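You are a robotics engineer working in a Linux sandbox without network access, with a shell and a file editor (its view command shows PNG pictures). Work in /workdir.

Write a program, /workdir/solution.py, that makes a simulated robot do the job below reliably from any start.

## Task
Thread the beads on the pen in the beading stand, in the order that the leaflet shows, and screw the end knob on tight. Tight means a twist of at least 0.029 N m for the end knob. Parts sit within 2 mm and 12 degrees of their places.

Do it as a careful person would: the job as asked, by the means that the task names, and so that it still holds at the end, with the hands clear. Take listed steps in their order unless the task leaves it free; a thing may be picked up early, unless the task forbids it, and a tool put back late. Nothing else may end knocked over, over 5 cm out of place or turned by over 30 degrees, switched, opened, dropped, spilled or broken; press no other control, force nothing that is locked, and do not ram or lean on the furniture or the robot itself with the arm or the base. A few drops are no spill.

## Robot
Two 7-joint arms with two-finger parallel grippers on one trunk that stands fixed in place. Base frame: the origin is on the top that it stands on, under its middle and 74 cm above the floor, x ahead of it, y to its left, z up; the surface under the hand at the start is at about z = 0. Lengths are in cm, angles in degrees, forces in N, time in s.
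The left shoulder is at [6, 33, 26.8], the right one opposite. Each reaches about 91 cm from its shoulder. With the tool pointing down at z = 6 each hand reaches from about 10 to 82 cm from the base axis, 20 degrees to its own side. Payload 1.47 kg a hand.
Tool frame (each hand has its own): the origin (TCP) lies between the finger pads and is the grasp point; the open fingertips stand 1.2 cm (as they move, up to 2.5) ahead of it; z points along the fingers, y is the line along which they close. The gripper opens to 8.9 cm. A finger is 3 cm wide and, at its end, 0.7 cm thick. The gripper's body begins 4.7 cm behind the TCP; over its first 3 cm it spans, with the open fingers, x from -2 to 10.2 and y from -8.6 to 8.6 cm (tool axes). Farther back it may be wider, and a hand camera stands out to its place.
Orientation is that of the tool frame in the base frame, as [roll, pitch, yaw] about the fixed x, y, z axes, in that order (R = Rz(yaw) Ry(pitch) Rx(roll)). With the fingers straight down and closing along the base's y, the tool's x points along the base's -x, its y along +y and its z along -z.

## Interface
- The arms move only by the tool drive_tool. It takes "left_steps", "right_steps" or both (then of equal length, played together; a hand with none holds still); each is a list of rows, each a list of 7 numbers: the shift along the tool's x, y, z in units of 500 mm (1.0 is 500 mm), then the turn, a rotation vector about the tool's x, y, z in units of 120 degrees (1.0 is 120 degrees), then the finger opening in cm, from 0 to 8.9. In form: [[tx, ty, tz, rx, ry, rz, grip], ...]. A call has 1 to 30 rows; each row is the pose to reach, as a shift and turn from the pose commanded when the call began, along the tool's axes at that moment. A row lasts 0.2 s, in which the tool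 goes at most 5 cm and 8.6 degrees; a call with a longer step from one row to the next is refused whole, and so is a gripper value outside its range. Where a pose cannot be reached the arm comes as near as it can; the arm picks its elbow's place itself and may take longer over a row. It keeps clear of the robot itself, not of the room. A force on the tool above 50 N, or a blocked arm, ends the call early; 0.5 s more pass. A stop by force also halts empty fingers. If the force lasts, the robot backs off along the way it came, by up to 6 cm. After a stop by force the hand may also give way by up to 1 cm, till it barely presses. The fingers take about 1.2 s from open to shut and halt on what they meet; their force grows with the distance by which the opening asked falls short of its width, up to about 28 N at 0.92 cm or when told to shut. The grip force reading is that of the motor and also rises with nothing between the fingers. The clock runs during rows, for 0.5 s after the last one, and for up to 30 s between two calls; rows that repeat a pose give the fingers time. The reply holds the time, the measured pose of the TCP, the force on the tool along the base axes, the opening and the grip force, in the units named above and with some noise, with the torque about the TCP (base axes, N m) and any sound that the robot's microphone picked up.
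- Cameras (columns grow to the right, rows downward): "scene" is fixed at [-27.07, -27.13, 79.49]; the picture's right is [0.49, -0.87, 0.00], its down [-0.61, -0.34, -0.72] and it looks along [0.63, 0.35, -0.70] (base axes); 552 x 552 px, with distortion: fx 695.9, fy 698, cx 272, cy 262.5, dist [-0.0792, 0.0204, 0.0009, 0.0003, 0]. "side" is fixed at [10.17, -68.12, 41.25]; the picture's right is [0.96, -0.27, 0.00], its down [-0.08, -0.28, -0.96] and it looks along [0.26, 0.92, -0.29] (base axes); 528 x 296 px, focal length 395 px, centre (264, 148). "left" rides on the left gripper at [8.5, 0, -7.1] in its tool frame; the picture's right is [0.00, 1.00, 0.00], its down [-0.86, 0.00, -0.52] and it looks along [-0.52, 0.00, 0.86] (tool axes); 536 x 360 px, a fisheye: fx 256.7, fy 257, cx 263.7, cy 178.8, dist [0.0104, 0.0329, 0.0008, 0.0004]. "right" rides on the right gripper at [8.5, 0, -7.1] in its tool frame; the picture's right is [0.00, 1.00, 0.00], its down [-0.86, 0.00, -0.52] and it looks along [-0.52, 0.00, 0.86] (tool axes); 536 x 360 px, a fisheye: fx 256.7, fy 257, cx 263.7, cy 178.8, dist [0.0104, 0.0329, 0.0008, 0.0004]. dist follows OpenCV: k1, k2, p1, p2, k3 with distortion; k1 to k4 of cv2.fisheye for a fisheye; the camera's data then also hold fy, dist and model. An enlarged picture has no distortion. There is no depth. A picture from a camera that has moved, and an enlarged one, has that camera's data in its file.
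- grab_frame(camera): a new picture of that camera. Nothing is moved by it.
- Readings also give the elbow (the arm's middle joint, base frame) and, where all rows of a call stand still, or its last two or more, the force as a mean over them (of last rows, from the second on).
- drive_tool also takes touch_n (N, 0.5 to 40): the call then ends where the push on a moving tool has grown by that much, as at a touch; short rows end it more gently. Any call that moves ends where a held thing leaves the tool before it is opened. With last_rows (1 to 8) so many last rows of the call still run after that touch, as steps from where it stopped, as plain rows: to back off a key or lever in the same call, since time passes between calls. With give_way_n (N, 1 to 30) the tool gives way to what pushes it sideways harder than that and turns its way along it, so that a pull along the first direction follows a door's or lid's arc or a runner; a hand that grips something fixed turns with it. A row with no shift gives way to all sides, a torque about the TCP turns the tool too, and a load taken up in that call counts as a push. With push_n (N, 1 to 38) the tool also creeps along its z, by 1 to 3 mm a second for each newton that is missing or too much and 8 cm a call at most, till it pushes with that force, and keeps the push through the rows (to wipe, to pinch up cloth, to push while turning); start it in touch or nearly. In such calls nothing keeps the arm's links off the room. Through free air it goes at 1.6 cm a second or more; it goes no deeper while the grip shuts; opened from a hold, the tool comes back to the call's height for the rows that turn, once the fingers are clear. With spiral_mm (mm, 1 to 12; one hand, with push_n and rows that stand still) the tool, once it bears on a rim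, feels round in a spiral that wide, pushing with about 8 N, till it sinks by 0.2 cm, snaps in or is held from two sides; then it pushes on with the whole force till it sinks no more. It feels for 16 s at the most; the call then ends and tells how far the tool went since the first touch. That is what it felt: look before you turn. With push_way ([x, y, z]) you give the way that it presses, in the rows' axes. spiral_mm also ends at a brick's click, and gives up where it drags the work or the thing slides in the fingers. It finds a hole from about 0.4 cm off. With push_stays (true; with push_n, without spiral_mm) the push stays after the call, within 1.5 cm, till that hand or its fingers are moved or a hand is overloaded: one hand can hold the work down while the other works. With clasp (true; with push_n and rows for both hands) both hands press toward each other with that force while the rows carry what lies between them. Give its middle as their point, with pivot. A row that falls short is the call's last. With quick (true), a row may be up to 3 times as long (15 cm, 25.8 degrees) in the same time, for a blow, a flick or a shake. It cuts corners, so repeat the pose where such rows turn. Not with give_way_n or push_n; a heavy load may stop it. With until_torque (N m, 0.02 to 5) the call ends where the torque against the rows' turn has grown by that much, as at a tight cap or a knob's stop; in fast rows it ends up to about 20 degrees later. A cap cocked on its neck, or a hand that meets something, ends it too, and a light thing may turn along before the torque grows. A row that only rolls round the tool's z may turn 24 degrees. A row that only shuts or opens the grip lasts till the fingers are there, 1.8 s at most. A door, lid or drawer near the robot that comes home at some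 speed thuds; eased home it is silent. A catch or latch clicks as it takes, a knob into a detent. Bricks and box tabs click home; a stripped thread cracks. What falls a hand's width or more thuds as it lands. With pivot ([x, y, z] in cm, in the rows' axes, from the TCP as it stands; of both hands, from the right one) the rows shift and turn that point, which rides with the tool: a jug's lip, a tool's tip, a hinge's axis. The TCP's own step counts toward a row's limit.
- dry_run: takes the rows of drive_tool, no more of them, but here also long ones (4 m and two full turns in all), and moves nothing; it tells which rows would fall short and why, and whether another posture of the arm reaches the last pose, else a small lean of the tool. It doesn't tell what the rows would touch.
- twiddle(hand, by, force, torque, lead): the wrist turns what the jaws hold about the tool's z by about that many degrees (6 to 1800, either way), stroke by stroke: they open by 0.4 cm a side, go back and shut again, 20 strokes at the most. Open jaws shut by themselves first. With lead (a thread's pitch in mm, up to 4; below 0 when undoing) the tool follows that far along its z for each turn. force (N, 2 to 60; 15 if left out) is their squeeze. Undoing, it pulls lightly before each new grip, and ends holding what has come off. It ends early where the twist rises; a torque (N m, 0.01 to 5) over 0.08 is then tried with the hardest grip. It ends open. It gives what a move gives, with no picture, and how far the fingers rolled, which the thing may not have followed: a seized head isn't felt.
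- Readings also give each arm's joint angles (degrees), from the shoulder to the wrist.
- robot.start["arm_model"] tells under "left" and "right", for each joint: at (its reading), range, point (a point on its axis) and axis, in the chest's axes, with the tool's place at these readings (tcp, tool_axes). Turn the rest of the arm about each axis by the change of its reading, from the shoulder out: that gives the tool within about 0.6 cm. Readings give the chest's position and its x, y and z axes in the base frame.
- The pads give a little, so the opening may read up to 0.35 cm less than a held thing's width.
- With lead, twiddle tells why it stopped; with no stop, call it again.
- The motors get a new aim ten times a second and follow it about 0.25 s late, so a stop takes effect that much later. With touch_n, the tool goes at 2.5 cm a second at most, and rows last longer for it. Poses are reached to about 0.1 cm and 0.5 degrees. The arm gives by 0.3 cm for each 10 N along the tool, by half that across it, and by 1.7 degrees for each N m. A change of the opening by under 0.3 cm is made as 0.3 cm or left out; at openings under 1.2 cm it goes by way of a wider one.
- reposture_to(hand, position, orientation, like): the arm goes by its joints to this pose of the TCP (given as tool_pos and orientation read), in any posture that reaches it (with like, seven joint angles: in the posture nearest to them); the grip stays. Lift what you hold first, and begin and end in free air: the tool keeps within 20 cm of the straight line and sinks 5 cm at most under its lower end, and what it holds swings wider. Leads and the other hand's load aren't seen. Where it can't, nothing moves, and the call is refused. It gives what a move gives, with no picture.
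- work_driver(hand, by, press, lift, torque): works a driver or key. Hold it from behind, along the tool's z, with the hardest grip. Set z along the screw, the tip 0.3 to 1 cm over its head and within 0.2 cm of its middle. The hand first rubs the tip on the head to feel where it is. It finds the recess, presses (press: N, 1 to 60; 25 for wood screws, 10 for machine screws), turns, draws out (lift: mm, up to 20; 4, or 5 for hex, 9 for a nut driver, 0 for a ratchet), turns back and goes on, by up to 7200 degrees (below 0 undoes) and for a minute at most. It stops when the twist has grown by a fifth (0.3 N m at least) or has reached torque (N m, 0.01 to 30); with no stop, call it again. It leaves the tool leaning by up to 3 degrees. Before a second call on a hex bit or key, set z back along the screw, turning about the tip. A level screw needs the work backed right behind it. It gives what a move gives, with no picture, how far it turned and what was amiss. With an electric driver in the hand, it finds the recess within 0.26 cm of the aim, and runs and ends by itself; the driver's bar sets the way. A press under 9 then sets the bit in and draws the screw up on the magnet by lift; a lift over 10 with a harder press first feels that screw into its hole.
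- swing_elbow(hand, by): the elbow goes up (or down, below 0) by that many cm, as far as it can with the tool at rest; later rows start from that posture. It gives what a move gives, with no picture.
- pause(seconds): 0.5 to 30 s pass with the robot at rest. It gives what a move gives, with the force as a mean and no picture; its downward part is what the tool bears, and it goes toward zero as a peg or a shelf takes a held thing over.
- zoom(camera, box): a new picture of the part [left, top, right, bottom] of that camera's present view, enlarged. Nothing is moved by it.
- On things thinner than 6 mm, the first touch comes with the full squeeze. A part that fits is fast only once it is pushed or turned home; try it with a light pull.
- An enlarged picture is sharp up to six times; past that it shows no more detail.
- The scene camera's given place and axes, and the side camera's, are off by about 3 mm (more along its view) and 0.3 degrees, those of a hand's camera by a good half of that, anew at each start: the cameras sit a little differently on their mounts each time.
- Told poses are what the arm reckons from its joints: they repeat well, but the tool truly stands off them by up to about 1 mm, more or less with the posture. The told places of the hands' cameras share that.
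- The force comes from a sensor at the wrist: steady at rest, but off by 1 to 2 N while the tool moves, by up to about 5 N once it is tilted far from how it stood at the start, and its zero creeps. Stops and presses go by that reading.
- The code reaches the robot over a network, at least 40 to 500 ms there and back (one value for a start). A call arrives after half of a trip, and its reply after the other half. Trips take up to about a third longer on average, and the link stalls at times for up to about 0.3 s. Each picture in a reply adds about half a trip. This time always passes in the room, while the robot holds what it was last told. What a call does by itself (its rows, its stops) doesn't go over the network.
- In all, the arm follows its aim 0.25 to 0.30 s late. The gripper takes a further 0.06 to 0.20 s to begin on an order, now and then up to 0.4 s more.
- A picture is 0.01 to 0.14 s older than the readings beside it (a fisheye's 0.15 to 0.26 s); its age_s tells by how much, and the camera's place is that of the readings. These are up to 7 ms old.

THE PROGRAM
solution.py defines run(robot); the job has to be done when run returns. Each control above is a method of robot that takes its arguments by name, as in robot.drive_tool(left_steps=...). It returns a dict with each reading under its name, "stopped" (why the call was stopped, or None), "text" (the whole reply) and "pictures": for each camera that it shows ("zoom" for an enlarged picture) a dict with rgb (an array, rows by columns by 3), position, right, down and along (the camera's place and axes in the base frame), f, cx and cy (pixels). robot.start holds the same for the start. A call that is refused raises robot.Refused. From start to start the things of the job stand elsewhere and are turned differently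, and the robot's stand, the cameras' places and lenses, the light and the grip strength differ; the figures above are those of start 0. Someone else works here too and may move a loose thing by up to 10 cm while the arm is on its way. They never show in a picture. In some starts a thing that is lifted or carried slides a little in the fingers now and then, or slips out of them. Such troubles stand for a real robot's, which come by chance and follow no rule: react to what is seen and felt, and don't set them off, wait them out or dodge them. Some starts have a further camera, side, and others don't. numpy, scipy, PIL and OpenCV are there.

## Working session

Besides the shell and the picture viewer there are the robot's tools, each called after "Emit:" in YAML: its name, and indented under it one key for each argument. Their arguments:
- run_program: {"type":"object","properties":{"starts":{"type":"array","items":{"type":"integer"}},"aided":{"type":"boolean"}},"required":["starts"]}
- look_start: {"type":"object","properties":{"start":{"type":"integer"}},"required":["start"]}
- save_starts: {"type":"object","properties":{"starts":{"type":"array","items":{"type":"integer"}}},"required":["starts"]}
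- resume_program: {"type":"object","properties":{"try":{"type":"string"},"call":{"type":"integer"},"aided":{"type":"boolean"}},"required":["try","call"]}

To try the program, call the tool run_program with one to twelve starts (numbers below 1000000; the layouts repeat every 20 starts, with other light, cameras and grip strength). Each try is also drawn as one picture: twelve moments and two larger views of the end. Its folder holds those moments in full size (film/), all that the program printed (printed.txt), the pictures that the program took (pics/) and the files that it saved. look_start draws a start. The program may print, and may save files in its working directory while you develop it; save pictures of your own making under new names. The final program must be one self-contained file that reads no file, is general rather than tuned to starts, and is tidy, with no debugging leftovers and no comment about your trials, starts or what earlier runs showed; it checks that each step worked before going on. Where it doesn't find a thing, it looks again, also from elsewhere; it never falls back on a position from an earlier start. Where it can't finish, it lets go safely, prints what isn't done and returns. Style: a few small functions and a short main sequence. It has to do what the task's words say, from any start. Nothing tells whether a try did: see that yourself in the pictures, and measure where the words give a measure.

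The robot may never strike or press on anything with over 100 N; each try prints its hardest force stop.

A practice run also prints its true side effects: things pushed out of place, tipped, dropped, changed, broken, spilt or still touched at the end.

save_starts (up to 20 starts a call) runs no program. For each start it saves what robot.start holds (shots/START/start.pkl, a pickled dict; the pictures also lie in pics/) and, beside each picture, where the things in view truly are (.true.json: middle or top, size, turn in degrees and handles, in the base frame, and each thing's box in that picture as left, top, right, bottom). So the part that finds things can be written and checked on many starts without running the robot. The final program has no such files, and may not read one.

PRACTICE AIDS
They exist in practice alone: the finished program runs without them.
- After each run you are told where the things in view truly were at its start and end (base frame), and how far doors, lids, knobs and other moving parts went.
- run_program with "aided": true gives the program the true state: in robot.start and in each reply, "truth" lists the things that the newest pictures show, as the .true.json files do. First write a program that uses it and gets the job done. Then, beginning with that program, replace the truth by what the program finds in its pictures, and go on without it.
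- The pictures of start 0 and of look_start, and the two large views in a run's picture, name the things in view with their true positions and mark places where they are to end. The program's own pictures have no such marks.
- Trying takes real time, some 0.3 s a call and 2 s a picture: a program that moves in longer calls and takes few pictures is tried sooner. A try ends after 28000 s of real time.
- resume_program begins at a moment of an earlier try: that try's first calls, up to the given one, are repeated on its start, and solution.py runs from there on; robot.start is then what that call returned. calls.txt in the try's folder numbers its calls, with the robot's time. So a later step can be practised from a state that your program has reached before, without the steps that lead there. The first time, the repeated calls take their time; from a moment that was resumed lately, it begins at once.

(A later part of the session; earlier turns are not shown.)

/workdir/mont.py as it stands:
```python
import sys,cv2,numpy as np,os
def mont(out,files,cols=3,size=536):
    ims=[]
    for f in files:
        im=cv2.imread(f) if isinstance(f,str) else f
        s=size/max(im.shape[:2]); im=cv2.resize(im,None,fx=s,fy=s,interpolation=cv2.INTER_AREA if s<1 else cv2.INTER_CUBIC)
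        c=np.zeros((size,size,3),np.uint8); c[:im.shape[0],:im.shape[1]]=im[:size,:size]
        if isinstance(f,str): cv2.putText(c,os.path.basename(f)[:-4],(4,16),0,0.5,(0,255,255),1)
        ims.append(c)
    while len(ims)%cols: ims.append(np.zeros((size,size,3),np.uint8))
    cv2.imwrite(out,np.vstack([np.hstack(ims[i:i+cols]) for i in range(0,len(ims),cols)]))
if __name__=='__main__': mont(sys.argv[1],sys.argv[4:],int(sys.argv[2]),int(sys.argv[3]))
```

```bash
cd /workdir; cut -c1-330 $(ls -d runs/* | tail -1)/printed.txt | head -110
```

```text
 [35. 45. 40.] 12 0 err [-0.01 -0.03  0.01] [-0.2 -0.2 -0.1] [53.6, -50.9, -40.3, 113.6, -31.5, 106.6, -164.8] [-0.2, 0.0, 0.1] 3.0 None
 [24. 20. 25.] 20 0 err [ 2.47 -6.5   1.62] [  0.08  -0.11 -17.5 ] [175.5, -32.9, -91.8, 101.6, -33.7, 79.2, -162.1] [-0.2, -0.1, 0.2] 8.1 None
 [24. 20. 22.] 1 0 err [ 2.55 -6.58  1.65] [  0.18  -0.13 -17.6 ] [175.4, -37.6, -91.4, 105.0, -38.9, 77.1, -158.7] [0.0, -0.2, 0.3] 9.1 None
 [24. 20. 25.] 1 0 err [ 2.54 -6.66  1.67] [  0.28  -0.15 -17.7 ] [174.9, -36.4, -89.1, 101.6, -37.1, 81.0, -159.8] [0.0, -0.2, 0.1] 10.0 None
 [24. 20. 22.] 1 0 err [ 2.57 -6.55  1.65] [  0.18  -0.13 -17.6 ] [175.4, -38.8, -90.7, 104.8, -40.0, 77.9, -158.0] [-0.6, 0.4, 0.6] 10.8 None
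 [24. 20. 25.] 1 0 err [ 2.51 -6.57  1.63] [  0.28  -0.15 -17.7 ] [175.1, -36.2, -89.4, 101.5, -36.9, 80.8, -159.8] [-0.2, -0.3, 0.1] 11.7 None
 [24. 20. 22.] 1 0 err [ 2.56 -6.58  1.62] [  0.18  -0.13 -17.6 ] [175.4, -38.9, -90.7, 104.9, -40.1, 77.9, -157.9] [-0.1, 0.2, 0.4] 12.7 None
 [24. 20. 25.] 1 0 err [ 2.57 -6.56  1.65] [  0.28  -0.15 -17.7 ] [175.2, -36.2, -89.5, 101.4, -36.9, 80.9, -159.9] [0.1, 0.2, 0.4] 13.5 None
 [24. 20. 22.] 6 0 err [ 2.46 -6.61  1.63] [  0.18  -0.13 -17.6 ] [175.2, -37.6, -91.2, 105.2, -38.9, 77.1, -158.6] [-0.5, 0.1, 0.3] 15.3 None
 [24. 20. 25.] 6 0 err [ 2.55 -6.59  1.64] [  0.28  -0.15 -17.6 ] [175.0, -35.6, -89.8, 101.6, -36.4, 80.5, -160.3] [0.0, -0.2, 0.4] 17.2 None
 [24. 20. 22.] 6 0 err [ 2.56 -6.6   1.66] [  0.18  -0.13 -17.6 ] [175.3, -37.1, -91.7, 105.1, -38.3, 76.8, -159.0] [-0.2, 0.4, 0.4] 19.0 None
 [24. 20. 25.] 6 0 err [ 2.54 -6.56  1.62] [  0.28  -0.15 -17.6 ] [175.2, -35.9, -89.7, 101.5, -36.6, 80.7, -160.1] [0.1, -0.4, 0.1] 20.8 None
 [24. 20. 22.] 1 4 err [ 2.58 -6.6   1.65] [  0.18  -0.13 -17.6 ] [175.4, -38.5, -90.9, 105.0, -39.7, 77.7, -158.2] [-0.4, -0.1, 0.1] 22.5 None
 [24. 20. 25.] 1 4 err [ 2.5  -6.59  1.68] [  0.18  -0.13 -17.6 ] [175.2, -36.2, -89.4, 101.5, -36.9, 81.0, -159.8] [0.0, -0.4, 0.0] 24.1 None
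 [24. 20. 22.] 1 4 err [ 2.58 -6.66  1.67] [  0.18  -0.13 -17.6 ] [175.2, -38.8, -90.5, 105.0, -40.0, 77.9, -158.0] [0.1, -0.1, 0.3] 25.8 None
 [24. 20. 25.] 1 4 err [ 2.52 -6.59  1.61] [  0.18  -0.13 -17.6 ] [175.2, -36.1, -89.5, 101.5, -36.8, 80.9, -159.9] [0.2, -0.2, 0.3] 27.4 None
 [24.  20.  24.8] 1 0 err [ 2.52 -6.58  1.6 ] [  0.18  -0.13 -17.6 ] [175.2, -36.3, -89.7, 101.8, -37.0, 80.6, -159.8] [-0.1, -0.3, 0.4] 28.2 None
 [24.  20.  24.6] 1 0 err [ 2.5  -6.58  1.58] [  0.18  -0.13 -17.6 ] [175.2, -36.3, -89.7, 102.0, -37.1, 80.4, -159.7] [-0.3, 0.1, 0.2] 29.1 None
 [24.  20.  24.4] 1 0 err [ 2.52 -6.62  1.67] [  0.18  -0.13 -17.6 ] [175.2, -36.4, -89.8, 102.2, -37.2, 80.2, -159.7] [-0.6, -0.4, 0.5] 29.9 None
 [24.  20.  24.2] 1 0 err [ 2.53 -6.57  1.64] [  0.18  -0.13 -17.6 ] [175.2, -35.6, -90.5, 102.6, -36.5, 79.4, -160.2] [-0.4, -0.4, 0.6] 30.8 None
 [24. 20. 24.] 1 0 err [ 2.52 -6.58  1.63] [  0.18  -0.13 -17.6 ] [175.2, -35.7, -90.6, 102.9, -36.6, 79.1, -160.1] [0.0, -0.3, 0.2] 31.6 None
 [24.  20.  23.8] 1 0 err [ 2.54 -6.58  1.6 ] [  0.18  -0.13 -17.6 ] [175.2, -35.8, -90.8, 103.1, -36.8, 78.8, -160.0] [-0.2, -0.4, 0.9] 32.4 None
 [24.  20.  23.6] 1 0 err [ 2.51 -6.6   1.69] [  0.18  -0.13 -17.6 ] [175.2, -35.9, -90.8, 103.3, -36.9, 78.7, -159.9] [0.0, -0.2, 0.3] 33.3 None
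 [24.  20.  23.4] 1 0 err [ 2.51 -6.59  1.63] [  0.18  -0.13 -17.6 ] [175.2, -36.0, -91.0, 103.6, -37.0, 78.4, -159.8] [0.1, -0.2, 0.3] 34.1 None
 [24.  20.  23.2] 1 0 err [ 2.5  -6.59  1.61] [  0.18  -0.13 -17.6 ] [175.2, -36.1, -91.1, 103.8, -37.2, 78.1, -159.7] [-0.2, -0.1, 0.2] 35.0 None
 [24. 20. 23.] 1 0 err [ 2.5  -6.59  1.6 ] [  0.18  -0.13 -17.6 ] [175.3, -36.2, -91.3, 104.1, -37.3, 77.8, -159.6] [-0.2, -0.2, 0.5] 35.8 None
 [24.04 20.   23.  ] 1 0 err [ 2.44 -6.58  1.61] [  0.18  -0.13 -17.6 ] [175.3, -36.2, -91.2, 104.1, -37.3, 77.8, -159.6] [-0.1, -0.3, 0.1] 36.6 None
 [24.08 20.   23.  ] 1 0 err [ 2.56 -6.61  1.59] [  0.18  -0.13 -17.6 ] [175.2, -36.3, -91.3, 104.0, -37.4, 77.8, -159.8] [-0.2, -0.3, 0.8] 37.5 None
 [24.12 20.   23.  ] 1 0 err [ 2.51 -6.6   1.59] [  0.18  -0.13 -17.6 ] [175.2, -36.3, -91.3, 104.0, -37.4, 77.8, -159.8] [-0.3, -0.4, 0.4] 38.3 None
 [24.16 20.   23.  ] 1 0 err [ 2.47 -6.6   1.59] [  0.18  -0.13 -17.6 ] [175.2, -36.3, -91.3, 104.0, -37.4, 77.8, -159.8] [-0.2, -0.1, 0.4] 39.2 None
 [24.2 20.  23. ] 1 0 err [ 2.57 -6.67  1.59] [  0.18  -0.13 -17.6 ] [175.1, -36.3, -91.3, 104.0, -37.4, 77.9, -159.9] [-0.1, -0.4, 0.6] 40.0 None
 [24.24 20.   23.  ] 1 0 err [ 2.53 -6.66  1.6 ] [  0.18  -0.13 -17.6 ] [175.1, -36.3, -91.3, 104.0, -37.4, 77.8, -159.9] [-0.1, -0.3, 0.8] 40.9 None
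 [24.28 20.   23.  ] 1 0 err [ 2.49 -6.66  1.6 ] [  0.18  -0.13 -17.6 ] [175.1, -36.3, -91.3, 104.0, -37.4, 77.9, -159.9] [0.1, -0.4, 0.6] 41.7 None
 [24.32 20.   23.  ] 1 0 err [ 2.45 -6.66  1.59] [  0.18  -0.13 -17.6 ] [175.1, -36.3, -91.3, 104.0, -37.4, 77.9, -159.9] [0.1, -0.2, 0.5] 42.6 None
 [24.36 20.   23.  ] 1 0 err [ 2.57 -6.7   1.59] [  0.18  -0.13 -17.6 ] [175.0, -36.4, -91.3, 103.9, -37.5, 77.9, -160.0] [-0.2, -0.5, 0.6] 43.4 None
 [24.4 20.  23. ] 1 0 err [ 2.52 -6.69  1.59] [  0.18  -0.13 -17.6 ] [175.0, -36.4, -91.3, 104.0, -37.5, 77.9, -160.0] [-0.3, -0.3, 0.7] 44.2 None
 [24.4 20.  23. ] 1 3 err [ 2.52 -6.69  1.59] [  0.18  -0.13 -17.6 ] [175.0, -36.4, -91.3, 104.0, -37.5, 77.9, -160.0] [-0.2, -0.5, 0.6] 45.7 None
 [24.4 20.  23. ] 1 3 err [ 2.52 -6.69  1.59] [  0.18  -0.13 -17.6 ] [175.0, -36.4, -91.3, 104.0, -37.5, 77.9, -160.0] [-0.3, -0.4, 0.7] 47.1 None
 [24.4 20.  23. ] 1 3 err [ 2.52 -6.69  1.59] [  0.18  -0.13 -17.6 ] [175.0, -36.4, -91.3, 104.0, -37.5, 77.9, -160.0] [-0.2, -0.4, 0.7] 48.5 None
 [24.4 20.  23. ] 1 3 err [ 2.52 -6.69  1.59] [  0.18  -0.13 -17.6 ] [175.0, -36.4, -91.3, 104.0, -37.5, 77.9, -160.0] [-0.2, -0.6, 0.5] 50.0 None
touch [24.4 20.  22.5] 1 0 err [ 2.51 -6.66  1.66] [  0.18  -0.13 -17.6 ] [175.1, -36.6, -91.7, 104.4, -37.8, 77.3, -159.8] [0.4, 0.1, 0.4] 50.8 None
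touch [24.4 20.  22. ] 1 0 err [ 2.51 -6.66  1.61] [  0.18  -0.13 -17.6 ] [175.2, -36.9, -92.1, 105.0, -38.2, 76.7, -159.6] [0.0, 0.1, 0.2] 51.7 None
touch [24.4 20.  21.5] 1 0 err [ 2.48 -6.68  1.62] [  0.18  -0.13 -17.6 ] [175.2, -37.1, -92.4, 105.6, -38.5, 76.1, -159.4] [-0.4, 0.0, 0.1] 52.5 None
touch [24.4 20.  21. ] 1 0 err [ 2.48 -6.66  1.69] [  0.18  -0.13 -17.6 ] [175.3, -38.8, -91.8, 105.9, -40.2, 76.4, -158.3] [-0.2, -0.4, 0.5] 53.3 None
touch [24.4 20.  20.5] 1 0 err [ 2.52 -6.67  1.66] [  0.18  -0.13 -17.6 ] [175.4, -40.5, -91.4, 106.2, -42.0, 76.7, -157.2] [0.0, -0.6, 0.3] 54.2 None
touch [24.4 20.  20. ] 1 0 err [ 2.61 -6.74  1.66] [  0.18  -0.13 -17.6 ] [175.3, -43.4, -90.1, 106.5, -44.8, 77.8, -155.6] [-0.2, -0.3, 0.4] 55.2 None
 [24.4 20.  23. ] 1 0 err [ 2.49 -6.71  1.6 ] [  0.28  -0.15 -17.6 ] [175.0, -40.8, -88.5, 103.6, -41.7, 80.5, -157.3] [0.1, -0.2, 0.5] 56.0 None
slow [24.4 20.  21. ] 30 0 err [ 2.52 -6.65  1.63] [  0.18  -0.13 -17.6 ] [175.3, -40.0, -91.2, 105.8, -41.4, 77.1, -157.5] [-0.2, -0.4, 0.1] 62.7 None
 [24.4 20.  23. ] 1 0 err [ 2.53 -6.76  1.64] [  0.18  -0.13 -17.7 ] [174.8, -39.2, -89.4, 103.7, -40.1, 79.6, -158.3] [0.3, -0.2, 0.1] 63.5 None
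slow [24.4 20.  21. ] 30 0 err [ 2.56 -6.68  1.65] [  0.18  -0.13 -17.6 ] [175.3, -40.1, -91.0, 105.7, -41.5, 77.2, -157.5] [-0.3, 0.1, 0.1] 70.2 None
```

```bash
cd /workdir; cat > lib.py <<'E'
import numpy as np, cv2, pickle, os
from scipy.spatial.transform import Rotation as Rot
np.set_printoptions(suppress=True,precision=2,linewidth=200)
_f=None
def log(*a):
    global _f
    _f=_f or open('log.txt','w')
    print(*a,file=_f,flush=True)
def down(yaw, tilt=0):
    R = Rot.from_euler('xyz',[180,0,yaw],degrees=True).as_matrix()
    return R @ Rot.from_euler('y',tilt,degrees=True).as_matrix()

class Arm:
    def __init__(s, robot, hand):
        s.r=robot; s.h=hand; s.last=robot.start; s.grip=min(8.9,robot.start[hand+'_opening']); s.sync(); s.cam=None
    def sync(s): s.cp=s.p; s.cR=s.R; s.n=1
    @property
    def p(s): return np.array(s.last[s.h+'_tool_pos'])
    @property
    def R(s): return Rot.from_euler('xyz',s.last[s.h+'_orientation'],degrees=True).as_matrix()
    def rows(s,p,R,grip,step=4.0,turn=8.0,n=None):
        d=s.cR.T@(np.array(p)-s.cp); w=Rot.from_matrix(s.cR.T@R).as_rotvec(degrees=True)
        if np.linalg.norm(w)<0.01: w=w*0
        n=n or int(max(1,np.ceil(np.linalg.norm(d)/step),np.ceil(np.linalg.norm(w)/turn)))
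        return [[float(x) for x in list(d*k/n/50)+list(w*k/n/120)+[grip]] for k in range(1,n+1)]
    def say(s,tag):
        log(s.h,tag,'->',s.p,s.last[s.h+'_orientation'],'F',s.last[s.h+'_force'],'T',s.last[s.h+'_wrist_torque'],'op',s.last[s.h+'_opening'],s.last[s.h+'_grasp_force'],'t',s.last['time'],s.last['stopped'] or '',[ (k,v) for k,v in s.last.items() if not k.startswith(('left','right','chest')) and k not in('text','pictures','truth','time','stopped')] or '')
    def go(s,p=None,R=None,grip=None,step=4.0,turn=8.0,hold=0,**kw):
        R=s.cR if R is None else R; p=s.cp if p is None else np.array(p,float)
        if grip is not None: s.grip=grip
        rows=s.rows(p,R,s.grip,step,turn)
        assert len(rows)+hold<=30
        rows+= [rows[-1]]*hold
        s.last=s.r.drive_tool(**{s.h+'_steps':rows},**kw)
        if s.last['stopped'] or np.linalg.norm(s.p-p)>0.3 or Rot.from_matrix(s.R.T@R).magnitude()>0.02: s.sync()
        else:
            s.n+=1; s.cp=p+(s.p-p)*max(1/s.n,0.1); s.cR=R
        s.say(f'go {p}')
        return s.last
    def settle(s,p,tol=0.03):
        p=np.array(p,float)
        s.go(p)
        for k in range(10):
            if np.linalg.norm((s.p-p)[:2])<tol: break
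            s.go(p+[0,0,0.15*((k+1)%2)])
    def grab(s):
        s.cam=s.r.grab_frame(camera=s.h)['pictures'][s.h]; return s.cam
    def nominal(s):
        c=dict(s.r.start['pictures'][s.h]) if s.h in s.r.start['pictures'] else dict(f=256.7,fy=257.,cx=263.7,cy=178.8,dist=[0.0104, 0.0329, 0.0008, 0.0004],model='fisheye')
        R=s.R
        c.update(position=s.p+R@[8.5,0,-7.05],right=R@[0,1,0],down=R@[-.856,0,-.517],along=R@[-.517,0,.856]); return c
    def zoom(s,P,w=90,tag=None):
        return zoom_at(s.r,s.nominal(),s.h,P,w,tag,dict(p=s.p,R=s.R,op=s.last[s.h+'_opening'],hand=s.h))
_k=[0]
def zoom_at(robot,cam,name,P,w,tag=None,extra={}):
    u,v=project(cam,P)[0]
    r=robot.zoom(camera=name,box=[int(u-w/2),int(v-w/2),int(u+w/2),int(v+w/2)])
    c=dict(r['pictures']['zoom'],P=np.array(P),**extra)
    if tag:
        _k[0]+=1; os.makedirs('z',exist_ok=True); save(f'z/{_k[0]:03d}_{tag}',c); cv2.imwrite(f'z/{_k[0]:03d}_{tag}.png',c['rgb'][:,:,::-1])
    return c

def project(cam,P):
    P=np.atleast_2d(P)-np.array(cam['position'])
    q=P@np.array([cam['right'],cam['down'],cam['along']]).T
    x,y=q[:,0]/q[:,2],q[:,1]/q[:,2]
    m=cam.get('model')
    if m=='fisheye':
        k=cam['dist']; r=np.hypot(q[:,0],q[:,1])+1e-12; t=np.arctan2(r,q[:,2])
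        td=t*(1+k[0]*t**2+k[1]*t**4+k[2]*t**6+k[3]*t**8)
        x,y=q[:,0]/r*td,q[:,1]/r*td
    elif m=='radial':
        k=cam['dist']; r2=x*x+y*y; g=1+k[0]*r2+k[1]*r2**2+k[4]*r2**3
        x,y=x*g+2*k[2]*x*y+k[3]*(r2+2*x*x), y*g+k[2]*(r2+2*y*y)+2*k[3]*x*y
    return np.stack([cam['cx']+cam['f']*x,cam['cy']+cam.get('fy',cam['f'])*y],1)
def save(name,obj): pickle.dump(obj,open(name+'.pkl','wb'))
def load(name): return pickle.load(open(name,'rb'))
E
cat > solution.py <<'E'
import sys; sys.path.insert(0,'/workdir')
from lib import *
def run(robot):
    L=Arm(robot,'left'); R=Arm(robot,'right')
    pen=np.array([23,22.5,0.])
    L.go([35,45,40],down(180))
    R.go([30,0,30],down(90),hold=1); R.go([27,-15,25],down(0))
    for sy in (1,-1): R.zoom(R.p+R.R@[0,sy*4.6,0.5],110,'finger')
    R.go(grip=2.5); R.zoom(R.p+R.R@[0,0,2],110,'finger')
    # side views of the parts and the pen with the left hand
    L.go([30,38,30],down(90,0)); L.go([23,33,20],down(90,-45),grip=8.9)
    L.zoom(pen+[0,0,13],170,'penside'); L.zoom(pen+[0,0,16.5],90,'penside');L.zoom(pen+[0,0,6],170,'penside')
    L.go([30,38,30],down(90,0)); L.go([35,45,40],down(180))
    R.go([23,22.5,25])
    for yaw in (0,45,90):
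        R.go([23,22.5,22],down(yaw)); R.zoom(pen+[0,0,15],90,'rod')
    R.go([23,22.5,25],down(0))
    for P in ([24.7,-1.2,2.6],[20.4,-2.6,2.5],[22.3,6.8,3.1],[21,10.8,2.9]):
        R.go([P[0],P[1],R.cp[2]]); R.go([P[0],P[1],8]); R.zoom(P,90,'part')
    R.go([21,5,12]); R.go([24,5,7],down(0,-40),grip=8.9)
    for P in ([20.4,-2.6,2.5],[17.9,5.4,2.5],[22.3,6.8,3.1],[21,10.8,2.9]): R.zoom(P,90,'partside')
    R.go([24,5,25],down(0))
E
```

```text
(no output)
```

Emit:
run_program:
  starts: [0]
  aided: true

```text
start 0: the program ran to its end; ended at 47 s after 41 calls; force stops 0; side effects: none; picture: runs/005_start0/film.png
truly, at the start (base frame, cm): beadable pen middle [23.0, 22.5, 9.2], turned -90.0 degrees; disc bead middle [24.7, -1.2, 2.6], turned 107.0 degrees; spacer bead middle [16.6, 9.5, 2.5], turned 107.0 degrees; disc bead middle [21.6, -6.6, 2.6], turned 107.0 degrees; spacer bead middle [17.9, 5.4, 2.5], turned 107.0 degrees; glitter ball bead middle [22.3, 6.8, 3.1], turned 107.0 degrees; spacer bead middle [19.1, 1.4, 2.5], turned 107.0 degrees; disc bead middle [27.2, -9.2, 2.6], turned 107.0 degrees; spacer bead middle [20.4, -2.6, 2.5], turned 107.0 degrees; disc bead middle [22.8, -10.6, 2.6], turned 107.0 degrees; end knob middle [21.0, 10.8, 2.9], turned 107.0 degrees; beading leaflet middle [51.8, 26.1, 13.3], turned -96.0 degrees; barrel bead middle [26.0, -5.2, 2.9], turned 107.0 degrees; folded purple t-shirt middle [43.0, -28.0, 3.1], turned -89.0 degrees; beading stand middle [23.0, 22.5, 2.6], turned -90.0 degrees; folded purple t-shirt middle [44.0, -27.5, 1.0], turned -91.0 degrees
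truly, at the end (base frame, cm): beadable pen middle [23.0, 22.5, 9.2], turned -90.0 degrees; disc bead middle [24.7, -1.2, 2.6], turned 107.0 degrees; spacer bead middle [16.6, 9.5, 2.5], turned 107.0 degrees; disc bead middle [21.6, -6.6, 2.6], turned 107.0 degrees; spacer bead middle [17.9, 5.4, 2.5], turned 107.0 degrees; glitter ball bead middle [22.3, 6.8, 3.1], turned 107.0 degrees; spacer bead middle [19.1, 1.4, 2.5], turned 107.0 degrees; disc bead middle [27.2, -9.2, 2.6], turned 107.0 degrees; spacer bead middle [20.4, -2.6, 2.5], turned 107.0 degrees; disc bead middle [22.8, -10.6, 2.6], turned 107.0 degrees; end knob middle [21.0, 10.8, 2.9], turned 107.0 degrees; barrel bead middle [23.5, 2.8, 2.9], turned 107.0 degrees; barrel bead middle [26.0, -5.2, 2.9], turned 107.0 degrees; bead board middle [21.9, 0.1, 1.3], turned -73.0 degrees; beading stand middle [23.0, 22.5, 2.6], turned -90.0 degrees; beading leaflet middle [51.8, 26.1, 13.3], turned -96.0 degrees
```

```bash
cd /workdir; D=$(ls -d runs/* | tail -1); cut -c1-100 $D/log.txt | head -12; python mont.py v/a.png 4 400 $D/z/*.png
```

```text
left go [35. 45. 40.] -> [35.06 44.9  40.03] [179.9, 0.1, -180.0] F [0.0, 0.1, 0.0] T [-0.01, 0.0, 0
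right go [30.  0. 30.] -> [29.96 -0.04 30.02] [-180.0, 0.1, 90.1] F [-0.1, -0.2, 0.4] T [0.04, -0.01
right go [ 27. -15.  25.] -> [ 27.05 -15.03  25.01] [-179.8, -0.1, -0.2] F [-0.6, 0.0, -0.2] T [0.02
right go [ 27.02 -15.01  25.  ] -> [ 27.06 -14.99  24.98] [-179.9, -0.1, 0.0] F [-0.3, -0.2, 0.4] T 
left go [30. 38. 30.] -> [30.11 38.05 30.1 ] [180.0, -0.1, 91.0] F [0.1, -0.2, -0.1] T [0.04, 0.01, 
left go [23. 33. 20.] -> [29.21 37.4  28.9 ] [179.9, 5.6, 90.9] F [-0.3, 0.5, -0.5] T [-0.07, -0.05,
left go [30. 38. 30.] -> [29.88 37.99 29.82] [-180.0, 0.7, 90.2] F [0.0, -0.1, 0.1] T [0.03, 0.0, 0.
left go [35. 45. 40.] -> [35.   45.15 39.87] [-179.1, -0.4, -179.7] F [0.0, 0.0, 0.1] T [0.01, -0.01
right go [23.  22.5 25. ] -> [23.02 22.53 24.95] [179.9, -0.1, -0.1] F [-0.3, 0.0, 0.4] T [0.01, -0.
right go [23.  22.5 22. ] -> [23.   22.51 22.03] [-179.9, -0.1, 0.0] F [-0.3, -0.1, 0.5] T [0.03, -0
right go [23.  22.5 22. ] -> [22.97 22.49 21.95] [180.0, -0.1, 45.2] F [0.4, 0.2, 0.2] T [-0.03, 0.0
right go [23.  22.5 22. ] -> [22.95 22.49 22.03] [179.9, -0.3, 90.1] F [-0.2, 0.0, 0.6] T [0.01, -0.
```

View /workdir/v/a.png

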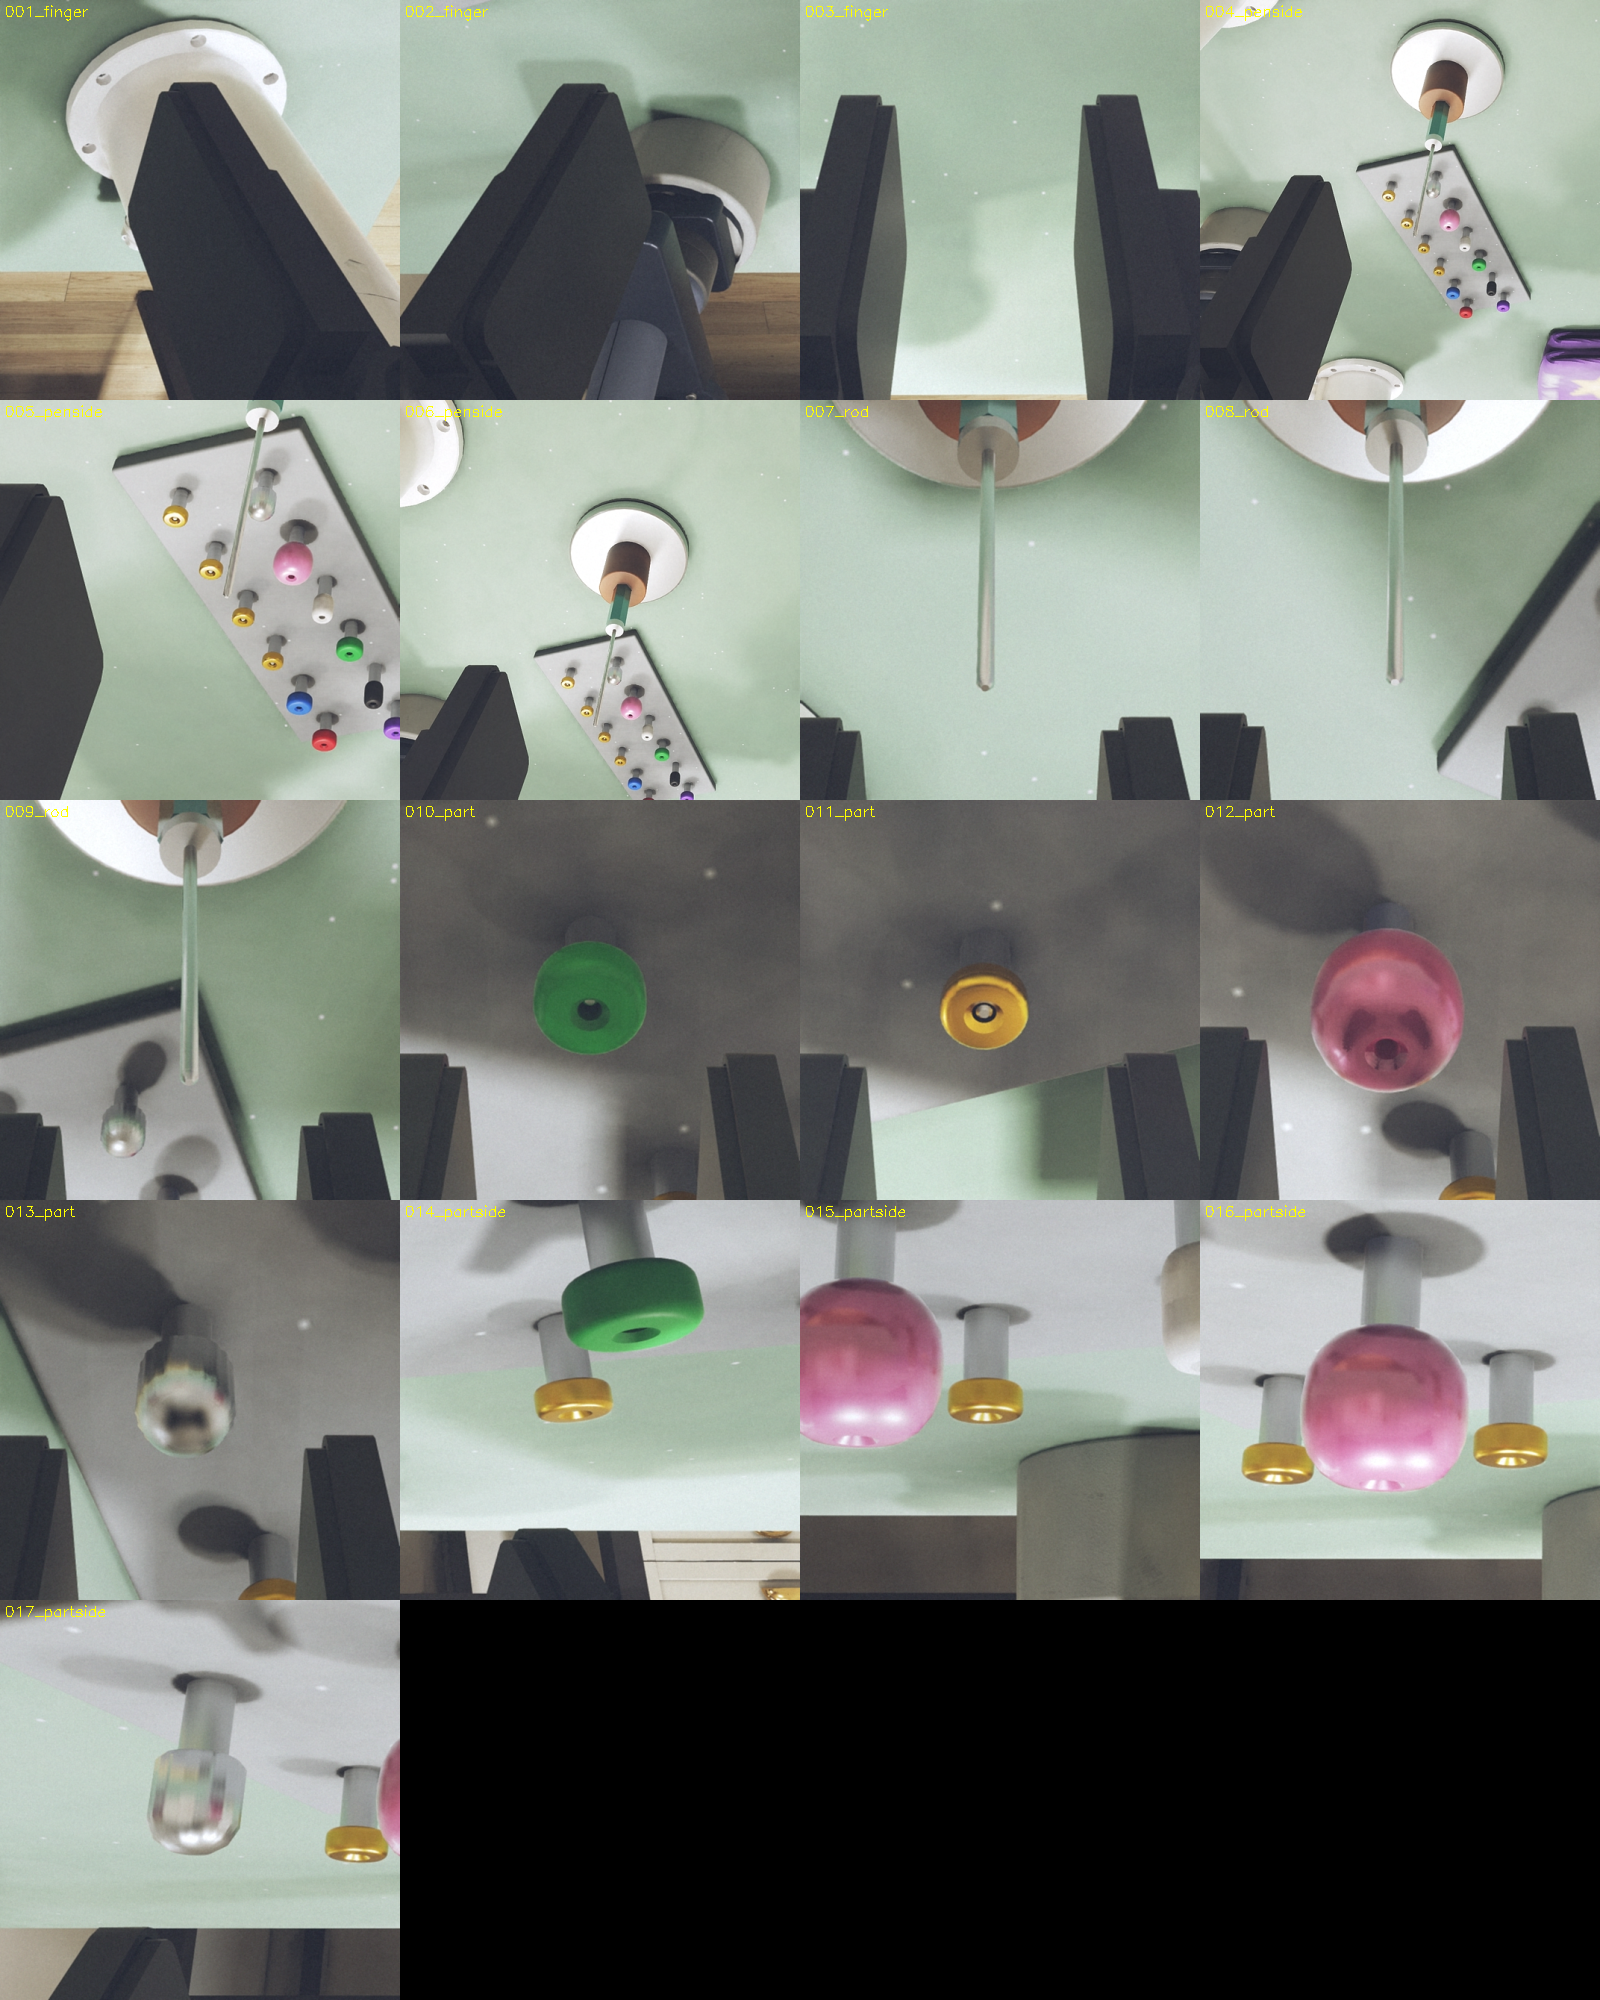

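```bash
cd /workdir; cat > solution.py <<'E'
import sys; sys.path.insert(0,'/workdir')
from lib import *
def run(robot):
    L=Arm(robot,'left'); R=Arm(robot,'right')
    side=robot.start['pictures']['side']
    pen=np.array([23,22.5,0.])
    L.go([35,45,40],down(180))
    R.go([30,0,30],down(90),hold=1); R.go([27,-5,25],down(0),grip=3.2)
    parts=[(24.7,-1.2,.8),(20.4,-2.6,.5),(21.6,-6.6,.8),(19.1,1.4,.5),(22.3,6.8,1.8),(17.9,5.4,.5),(27.2,-9.2,.8),(16.6,9.5,.5),(22.8,-10.6,.8)]
    top=9.4
    for x,y,h in parts:
        R.go([x,y,24]); R.go([x,y,8],grip=3.2); R.settle([x,y,4.0],0.05)
        R.go(grip=0); R.go([x,y,6],step=.5); R.go([x,y,24]); R.go([23,22.5,24])
        R.settle([23,22.5,20.5],0.05); R.zoom(pen+[0,0,18],90,'over')
        R.go([23,22.5,19.0],step=.5)
        R.go([23,22.5,max(13.2,top+2.6)],step=.3,touch_n=2)
        R.zoom(R.p+[0,0,-2],90,'on')
        R.go(grip=3.2); R.go([23,22.5,24]); top+=h
    zoom_at(robot,side,'side',pen+[0,0,13],80,'side')
    R.zoom(pen+[0,0,16],90,'stack')
    x,y=21,10.8
    R.go([x,y,24]); R.go([x,y,8],grip=3.2); R.settle([x,y,4.85],0.05)
    R.go(grip=0); R.go([x,y,7],step=.5); R.go([x,y,24]); R.go([23,22.5,24])
    R.settle([23,22.5,20.5],0.03); R.zoom(pen+[0,0,18],90,'over')
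E
cat >> lib.py <<'E'
E
cat > last.sh <<'E'
ls -d /workdir/runs/* | tail -1
E
```

```text
(no output)
```

Emit:
run_program:
  starts: [0]
  aided: true

```text
start 0: the program ran to its end; ended at 215 s after 159 calls; force stops 0; side effects: bead knob is still touched; picture: runs/006_start0/film.png
truly, at the start (base frame, cm): beadable pen middle [23.0, 22.5, 9.2], turned -90.0 degrees; disc bead middle [24.7, -1.2, 2.6], turned 107.0 degrees; spacer bead middle [16.6, 9.5, 2.5], turned 107.0 degrees; disc bead middle [21.6, -6.6, 2.6], turned 107.0 degrees; spacer bead middle [17.9, 5.4, 2.5], turned 107.0 degrees; glitter ball bead middle [22.3, 6.8, 3.1], turned 107.0 degrees; spacer bead middle [19.1, 1.4, 2.5], turned 107.0 degrees; disc bead middle [27.2, -9.2, 2.6], turned 107.0 degrees; spacer bead middle [20.4, -2.6, 2.5], turned 107.0 degrees; disc bead middle [22.8, -10.6, 2.6], turned 107.0 degrees; end knob middle [21.0, 10.8, 2.9], turned 107.0 degrees; beading leaflet middle [51.8, 26.1, 13.3], turned -96.0 degrees; barrel bead middle [26.0, -5.2, 2.9], turned 107.0 degrees; folded purple t-shirt middle [43.0, -28.0, 3.1], turned -89.0 degrees; beading stand middle [23.0, 22.5, 2.6], turned -90.0 degrees; folded purple t-shirt middle [44.0, -27.5, 1.0], turned -91.0 degrees
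truly, at the end (base frame, cm): beadable pen middle [23.0, 22.5, 9.2], turned -90.0 degrees; disc bead middle [39.0, 21.0, 0.4], turned -43.0 degrees; spacer bead middle [23.0, 22.5, 14.5], turned 100.0 degrees; disc bead middle [23.0, 22.5, 10.3], turned 103.0 degrees; spacer bead middle [23.0, 22.5, 13.2], turned 98.0 degrees; glitter ball bead middle [23.0, 22.5, 12.0], turned 97.0 degrees; spacer bead middle [23.0, 22.5, 10.9], turned 106.0 degrees; disc bead middle [23.0, 22.5, 13.8], turned 123.0 degrees; spacer bead middle [23.0, 22.5, 9.6], turned 121.0 degrees; disc bead middle [23.0, 22.5, 15.1], turned 124.0 degrees; end knob middle [23.1, 22.5, 18.6], turned 113.0 degrees; beading stand middle [23.0, 22.5, 2.6], turned -90.0 degrees; barrel bead middle [23.5, 2.8, 2.9], turned 107.0 degrees; bead board middle [22.0, 0.1, 1.3], turned -73.0 degrees; beading leaflet middle [51.8, 26.1, 13.3], turned -96.0 degrees; barrel bead middle [26.0, -5.2, 2.9], turned 107.0 degrees
```

```bash
cd /workdir; D=$(sh last.sh); cut -c7-220 $D/log.txt | sed -n '4,22p'; grep -E "touch|stopp" $D/log.txt | cut -c7-320; tail -2 $D/calls.txt; python mont.py v/a.png 6 280 $D/z/*.png
```

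```text
go [24.7 -1.2 24. ] -> [24.67 -1.19 23.98] [179.9, 0.0, 0.0] F [0.0, 0.0, -0.1] T [0.01, 0.0, 0.0] op 3.15 0.0 t 9.7  
go [24.7 -1.2  8. ] -> [24.64 -1.19  8.03] [179.9, 0.1, -0.1] F [-0.1, -0.5, 0.1] T [0.07, -0.02, 0.0] op 3.15 0.0 t 11.1  
go [24.7 -1.2  4. ] -> [24.67 -1.21  3.97] [180.0, 0.1, -0.1] F [-0.4, 0.0, 0.4] T [0.01, -0.06, 0.0] op 3.15 0.0 t 12.2  
go [24.7 -1.2  4. ] -> [24.65 -1.22  3.96] [180.0, 0.1, 0.0] F [-0.6, -0.2, 0.4] T [0.03, -0.02, 0.01] op 1.44 27.5 t 13.6  
go [24.7 -1.2  6. ] -> [24.74 -1.18  6.02] [180.0, 0.0, 0.0] F [0.0, -0.3, 0.1] T [0.05, 0.0, 0.0] op 1.44 27.6 t 15.2  
go [24.7 -1.2 24. ] -> [24.69 -1.24 24.01] [180.0, 0.0, -0.1] F [-0.2, 0.4, 0.6] T [-0.05, -0.04, 0.0] op 1.44 28.3 t 16.9  
go [23.  22.5 24. ] -> [23.09 22.48 24.06] [180.0, 0.0, -0.1] F [0.0, -0.1, -0.1] T [0.02, 0.0, -0.01] op 1.44 27.7 t 19.5  
go [23.  22.5 20.5] -> [23.02 22.54 20.52] [180.0, 0.0, -0.1] F [-0.2, -0.2, 0.6] T [0.03, -0.02, 0.0] op 1.44 28.2 t 21.2  
go [23.  22.5 19. ] -> [23.06 22.59 19.02] [180.0, 0.0, -0.1] F [0.0, 0.2, 0.8] T [-0.01, 0.01, 0.0] op 1.44 28.2 t 22.8  
go [23.  22.5 13.2] -> [23.08 22.61 18.71] [180.0, 0.0, -0.1] F [-0.1, -0.1, 0.8] T [0.03, -0.02, -0.01] op 1.44 27.8 t 24.0 stopped in row 3 (right hand): the force on the tool changed by as much as was asked; the
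go [23.08 22.61 18.71] -> [23.   22.58 18.74] [180.0, 0.0, -0.1] F [-0.3, -0.1, 0.5] T [0.01, -0.04, 0.0] op 3.26 0.1 t 25.7  
go [23.  22.5 24. ] -> [22.96 22.44 23.94] [180.0, 0.1, 0.0] F [0.3, -0.2, -0.1] T [0.03, 0.03, 0.0] op 3.26 0.0 t 26.7  
go [20.4 -2.6 24. ] -> [20.43 -2.67 23.95] [-179.8, 0.0, -0.1] F [0.2, 0.2, 0.5] T [-0.03, 0.04, -0.01] op 3.26 0.0 t 28.8  
go [20.4 -2.6  8. ] -> [20.45 -2.66  8.01] [179.8, 0.2, 0.0] F [-0.2, -0.7, 0.3] T [0.08, -0.05, 0.01] op 3.26 0.0 t 30.2  
go [20.4 -2.6  4. ] -> [20.4  -2.62  3.96] [179.9, 0.1, 0.0] F [-0.1, -0.7, 1.0] T [0.1, 0.0, 0.01] op 3.26 0.1 t 31.4  
go [20.4  -2.6   3.99] -> [20.41 -2.61  3.97] [-180.0, 0.1, 0.0] F [-0.2, -0.4, 1.0] T [0.05, -0.02, 0.01] op 1.11 27.8 t 32.8  
go [20.4 -2.6  6. ] -> [20.43 -2.59  6.06] [-180.0, 0.1, -0.1] F [-0.1, 0.2, 0.6] T [-0.01, -0.02, 0.0] op 1.11 27.7 t 34.5  
go [20.4 -2.6 24. ] -> [20.43 -2.7  23.92] [179.9, 0.1, -0.1] F [-0.1, -0.7, 0.0] T [0.1, -0.01, 0.0] op 1.11 27.5 t 36.1  
go [23.  22.5 24. ] -> [22.99 22.5  23.99] [-180.0, 0.1, -0.1] F [-0.1, -0.4, 0.2] T [0.07, -0.02, 0.0] op 1.11 28.1 t 38.3  
go [23.  22.5 13.2] -> [23.08 22.61 18.71] [180.0, 0.0, -0.1] F [-0.1, -0.1, 0.8] T [0.03, -0.02, -0.01] op 1.44 27.8 t 24.0 stopped in row 3 (right hand): the force on the tool changed by as much as was asked; the commanded pose now lies on the row's line, as far along as the tool got [('stopped in row 3 (right 
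158 214.4 s drive_tool
159 214.5 s zoom
```

View /workdir/v/a.png

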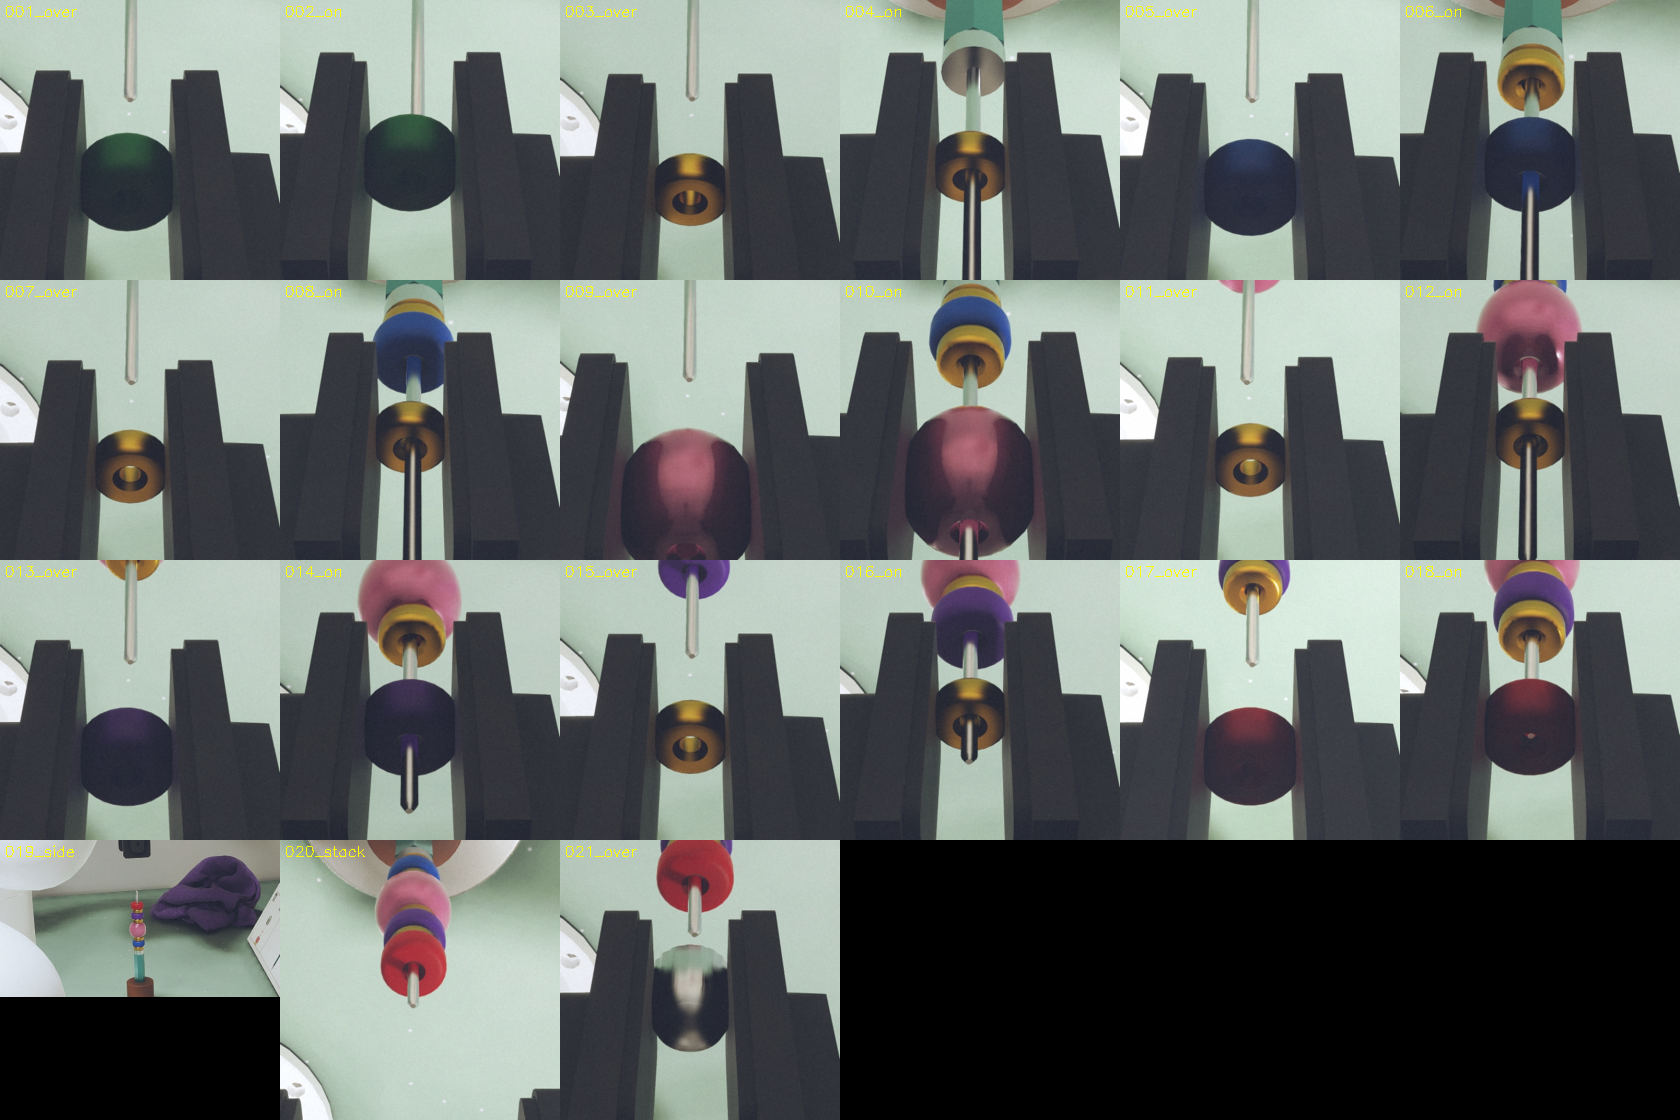

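```bash
cd /workdir; cat > solution.py <<'E'
import sys; sys.path.insert(0,'/workdir')
from lib import *
def run(robot):
    L=Arm(robot,'left'); R=Arm(robot,'right')
    side=robot.start['pictures']['side']
    pen=np.array([23,22.44,0.]); px,py=pen[:2]
    L.go([35,45,40],down(180))
    R.go([30,0,30],down(90),hold=1); R.go([27,-5,25],down(0),grip=3.2)
    parts=[(24.7,-1.2,.8),(20.4,-2.6,.5),(21.6,-6.6,.8),(19.1,1.4,.5),(22.3,6.8,1.8),(17.9,5.4,.5),(27.2,-9.2,.8),(16.6,9.5,.5),(22.8,-10.6,.8)]
    top=9.35
    for x,y,h in parts:
        R.go([x,y,24]); R.go([x,y,8],grip=3.2); R.settle([x,y,4.0],0.05)
        R.go(grip=0); R.go([x,y,6],step=.5); R.go([x,y,24]); R.go([px,py,24])
        R.settle([px,py,19.1],0.04)
        R.go([px,py,max(13.2,top+2.6)],step=.3,touch_n=3)
        R.go(grip=3.2); R.go([px,py,24]); top+=h
    R.go([px,py,22]); R.zoom(pen+[0,0,16],90,'stack')
    x,y=21,10.8
    R.go([x,y,24]); R.go([x,y,8],grip=3.2); R.settle([x,y,4.85],0.05)
    R.go(grip=0); R.go([x,y,7],step=.5); R.go([x,y,24]); R.go([px,py,24])
    R.settle([px,py,21],0.03); R.zoom(pen+[0,0,18],90,'over')
    R.settle([px,py,19.9],0.03)
    log('CALLS',robot._n)
    R.go([px,py,18.8],step=.1,touch_n=2); R.zoom(pen+[0,0,17],90,'touch'); zoom_at(robot,side,'side',pen+[0,0,17],40,'side')
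    for k in range(8):
        R.last=robot.twiddle(hand='right',by=360,lead=0.45,torque=0.04,force=15); R.say('twiddle'); log(R.last['text'][-400:])
        R.zoom(pen+[0,0,17],90,'tw'); zoom_at(robot,side,'side',pen+[0,0,17],40,'side')
        if R.last['stopped']: break
    R.sync(); R.grip=3.2; R.go(); R.go([px,py,24])
E
```

```text
(no output)
```

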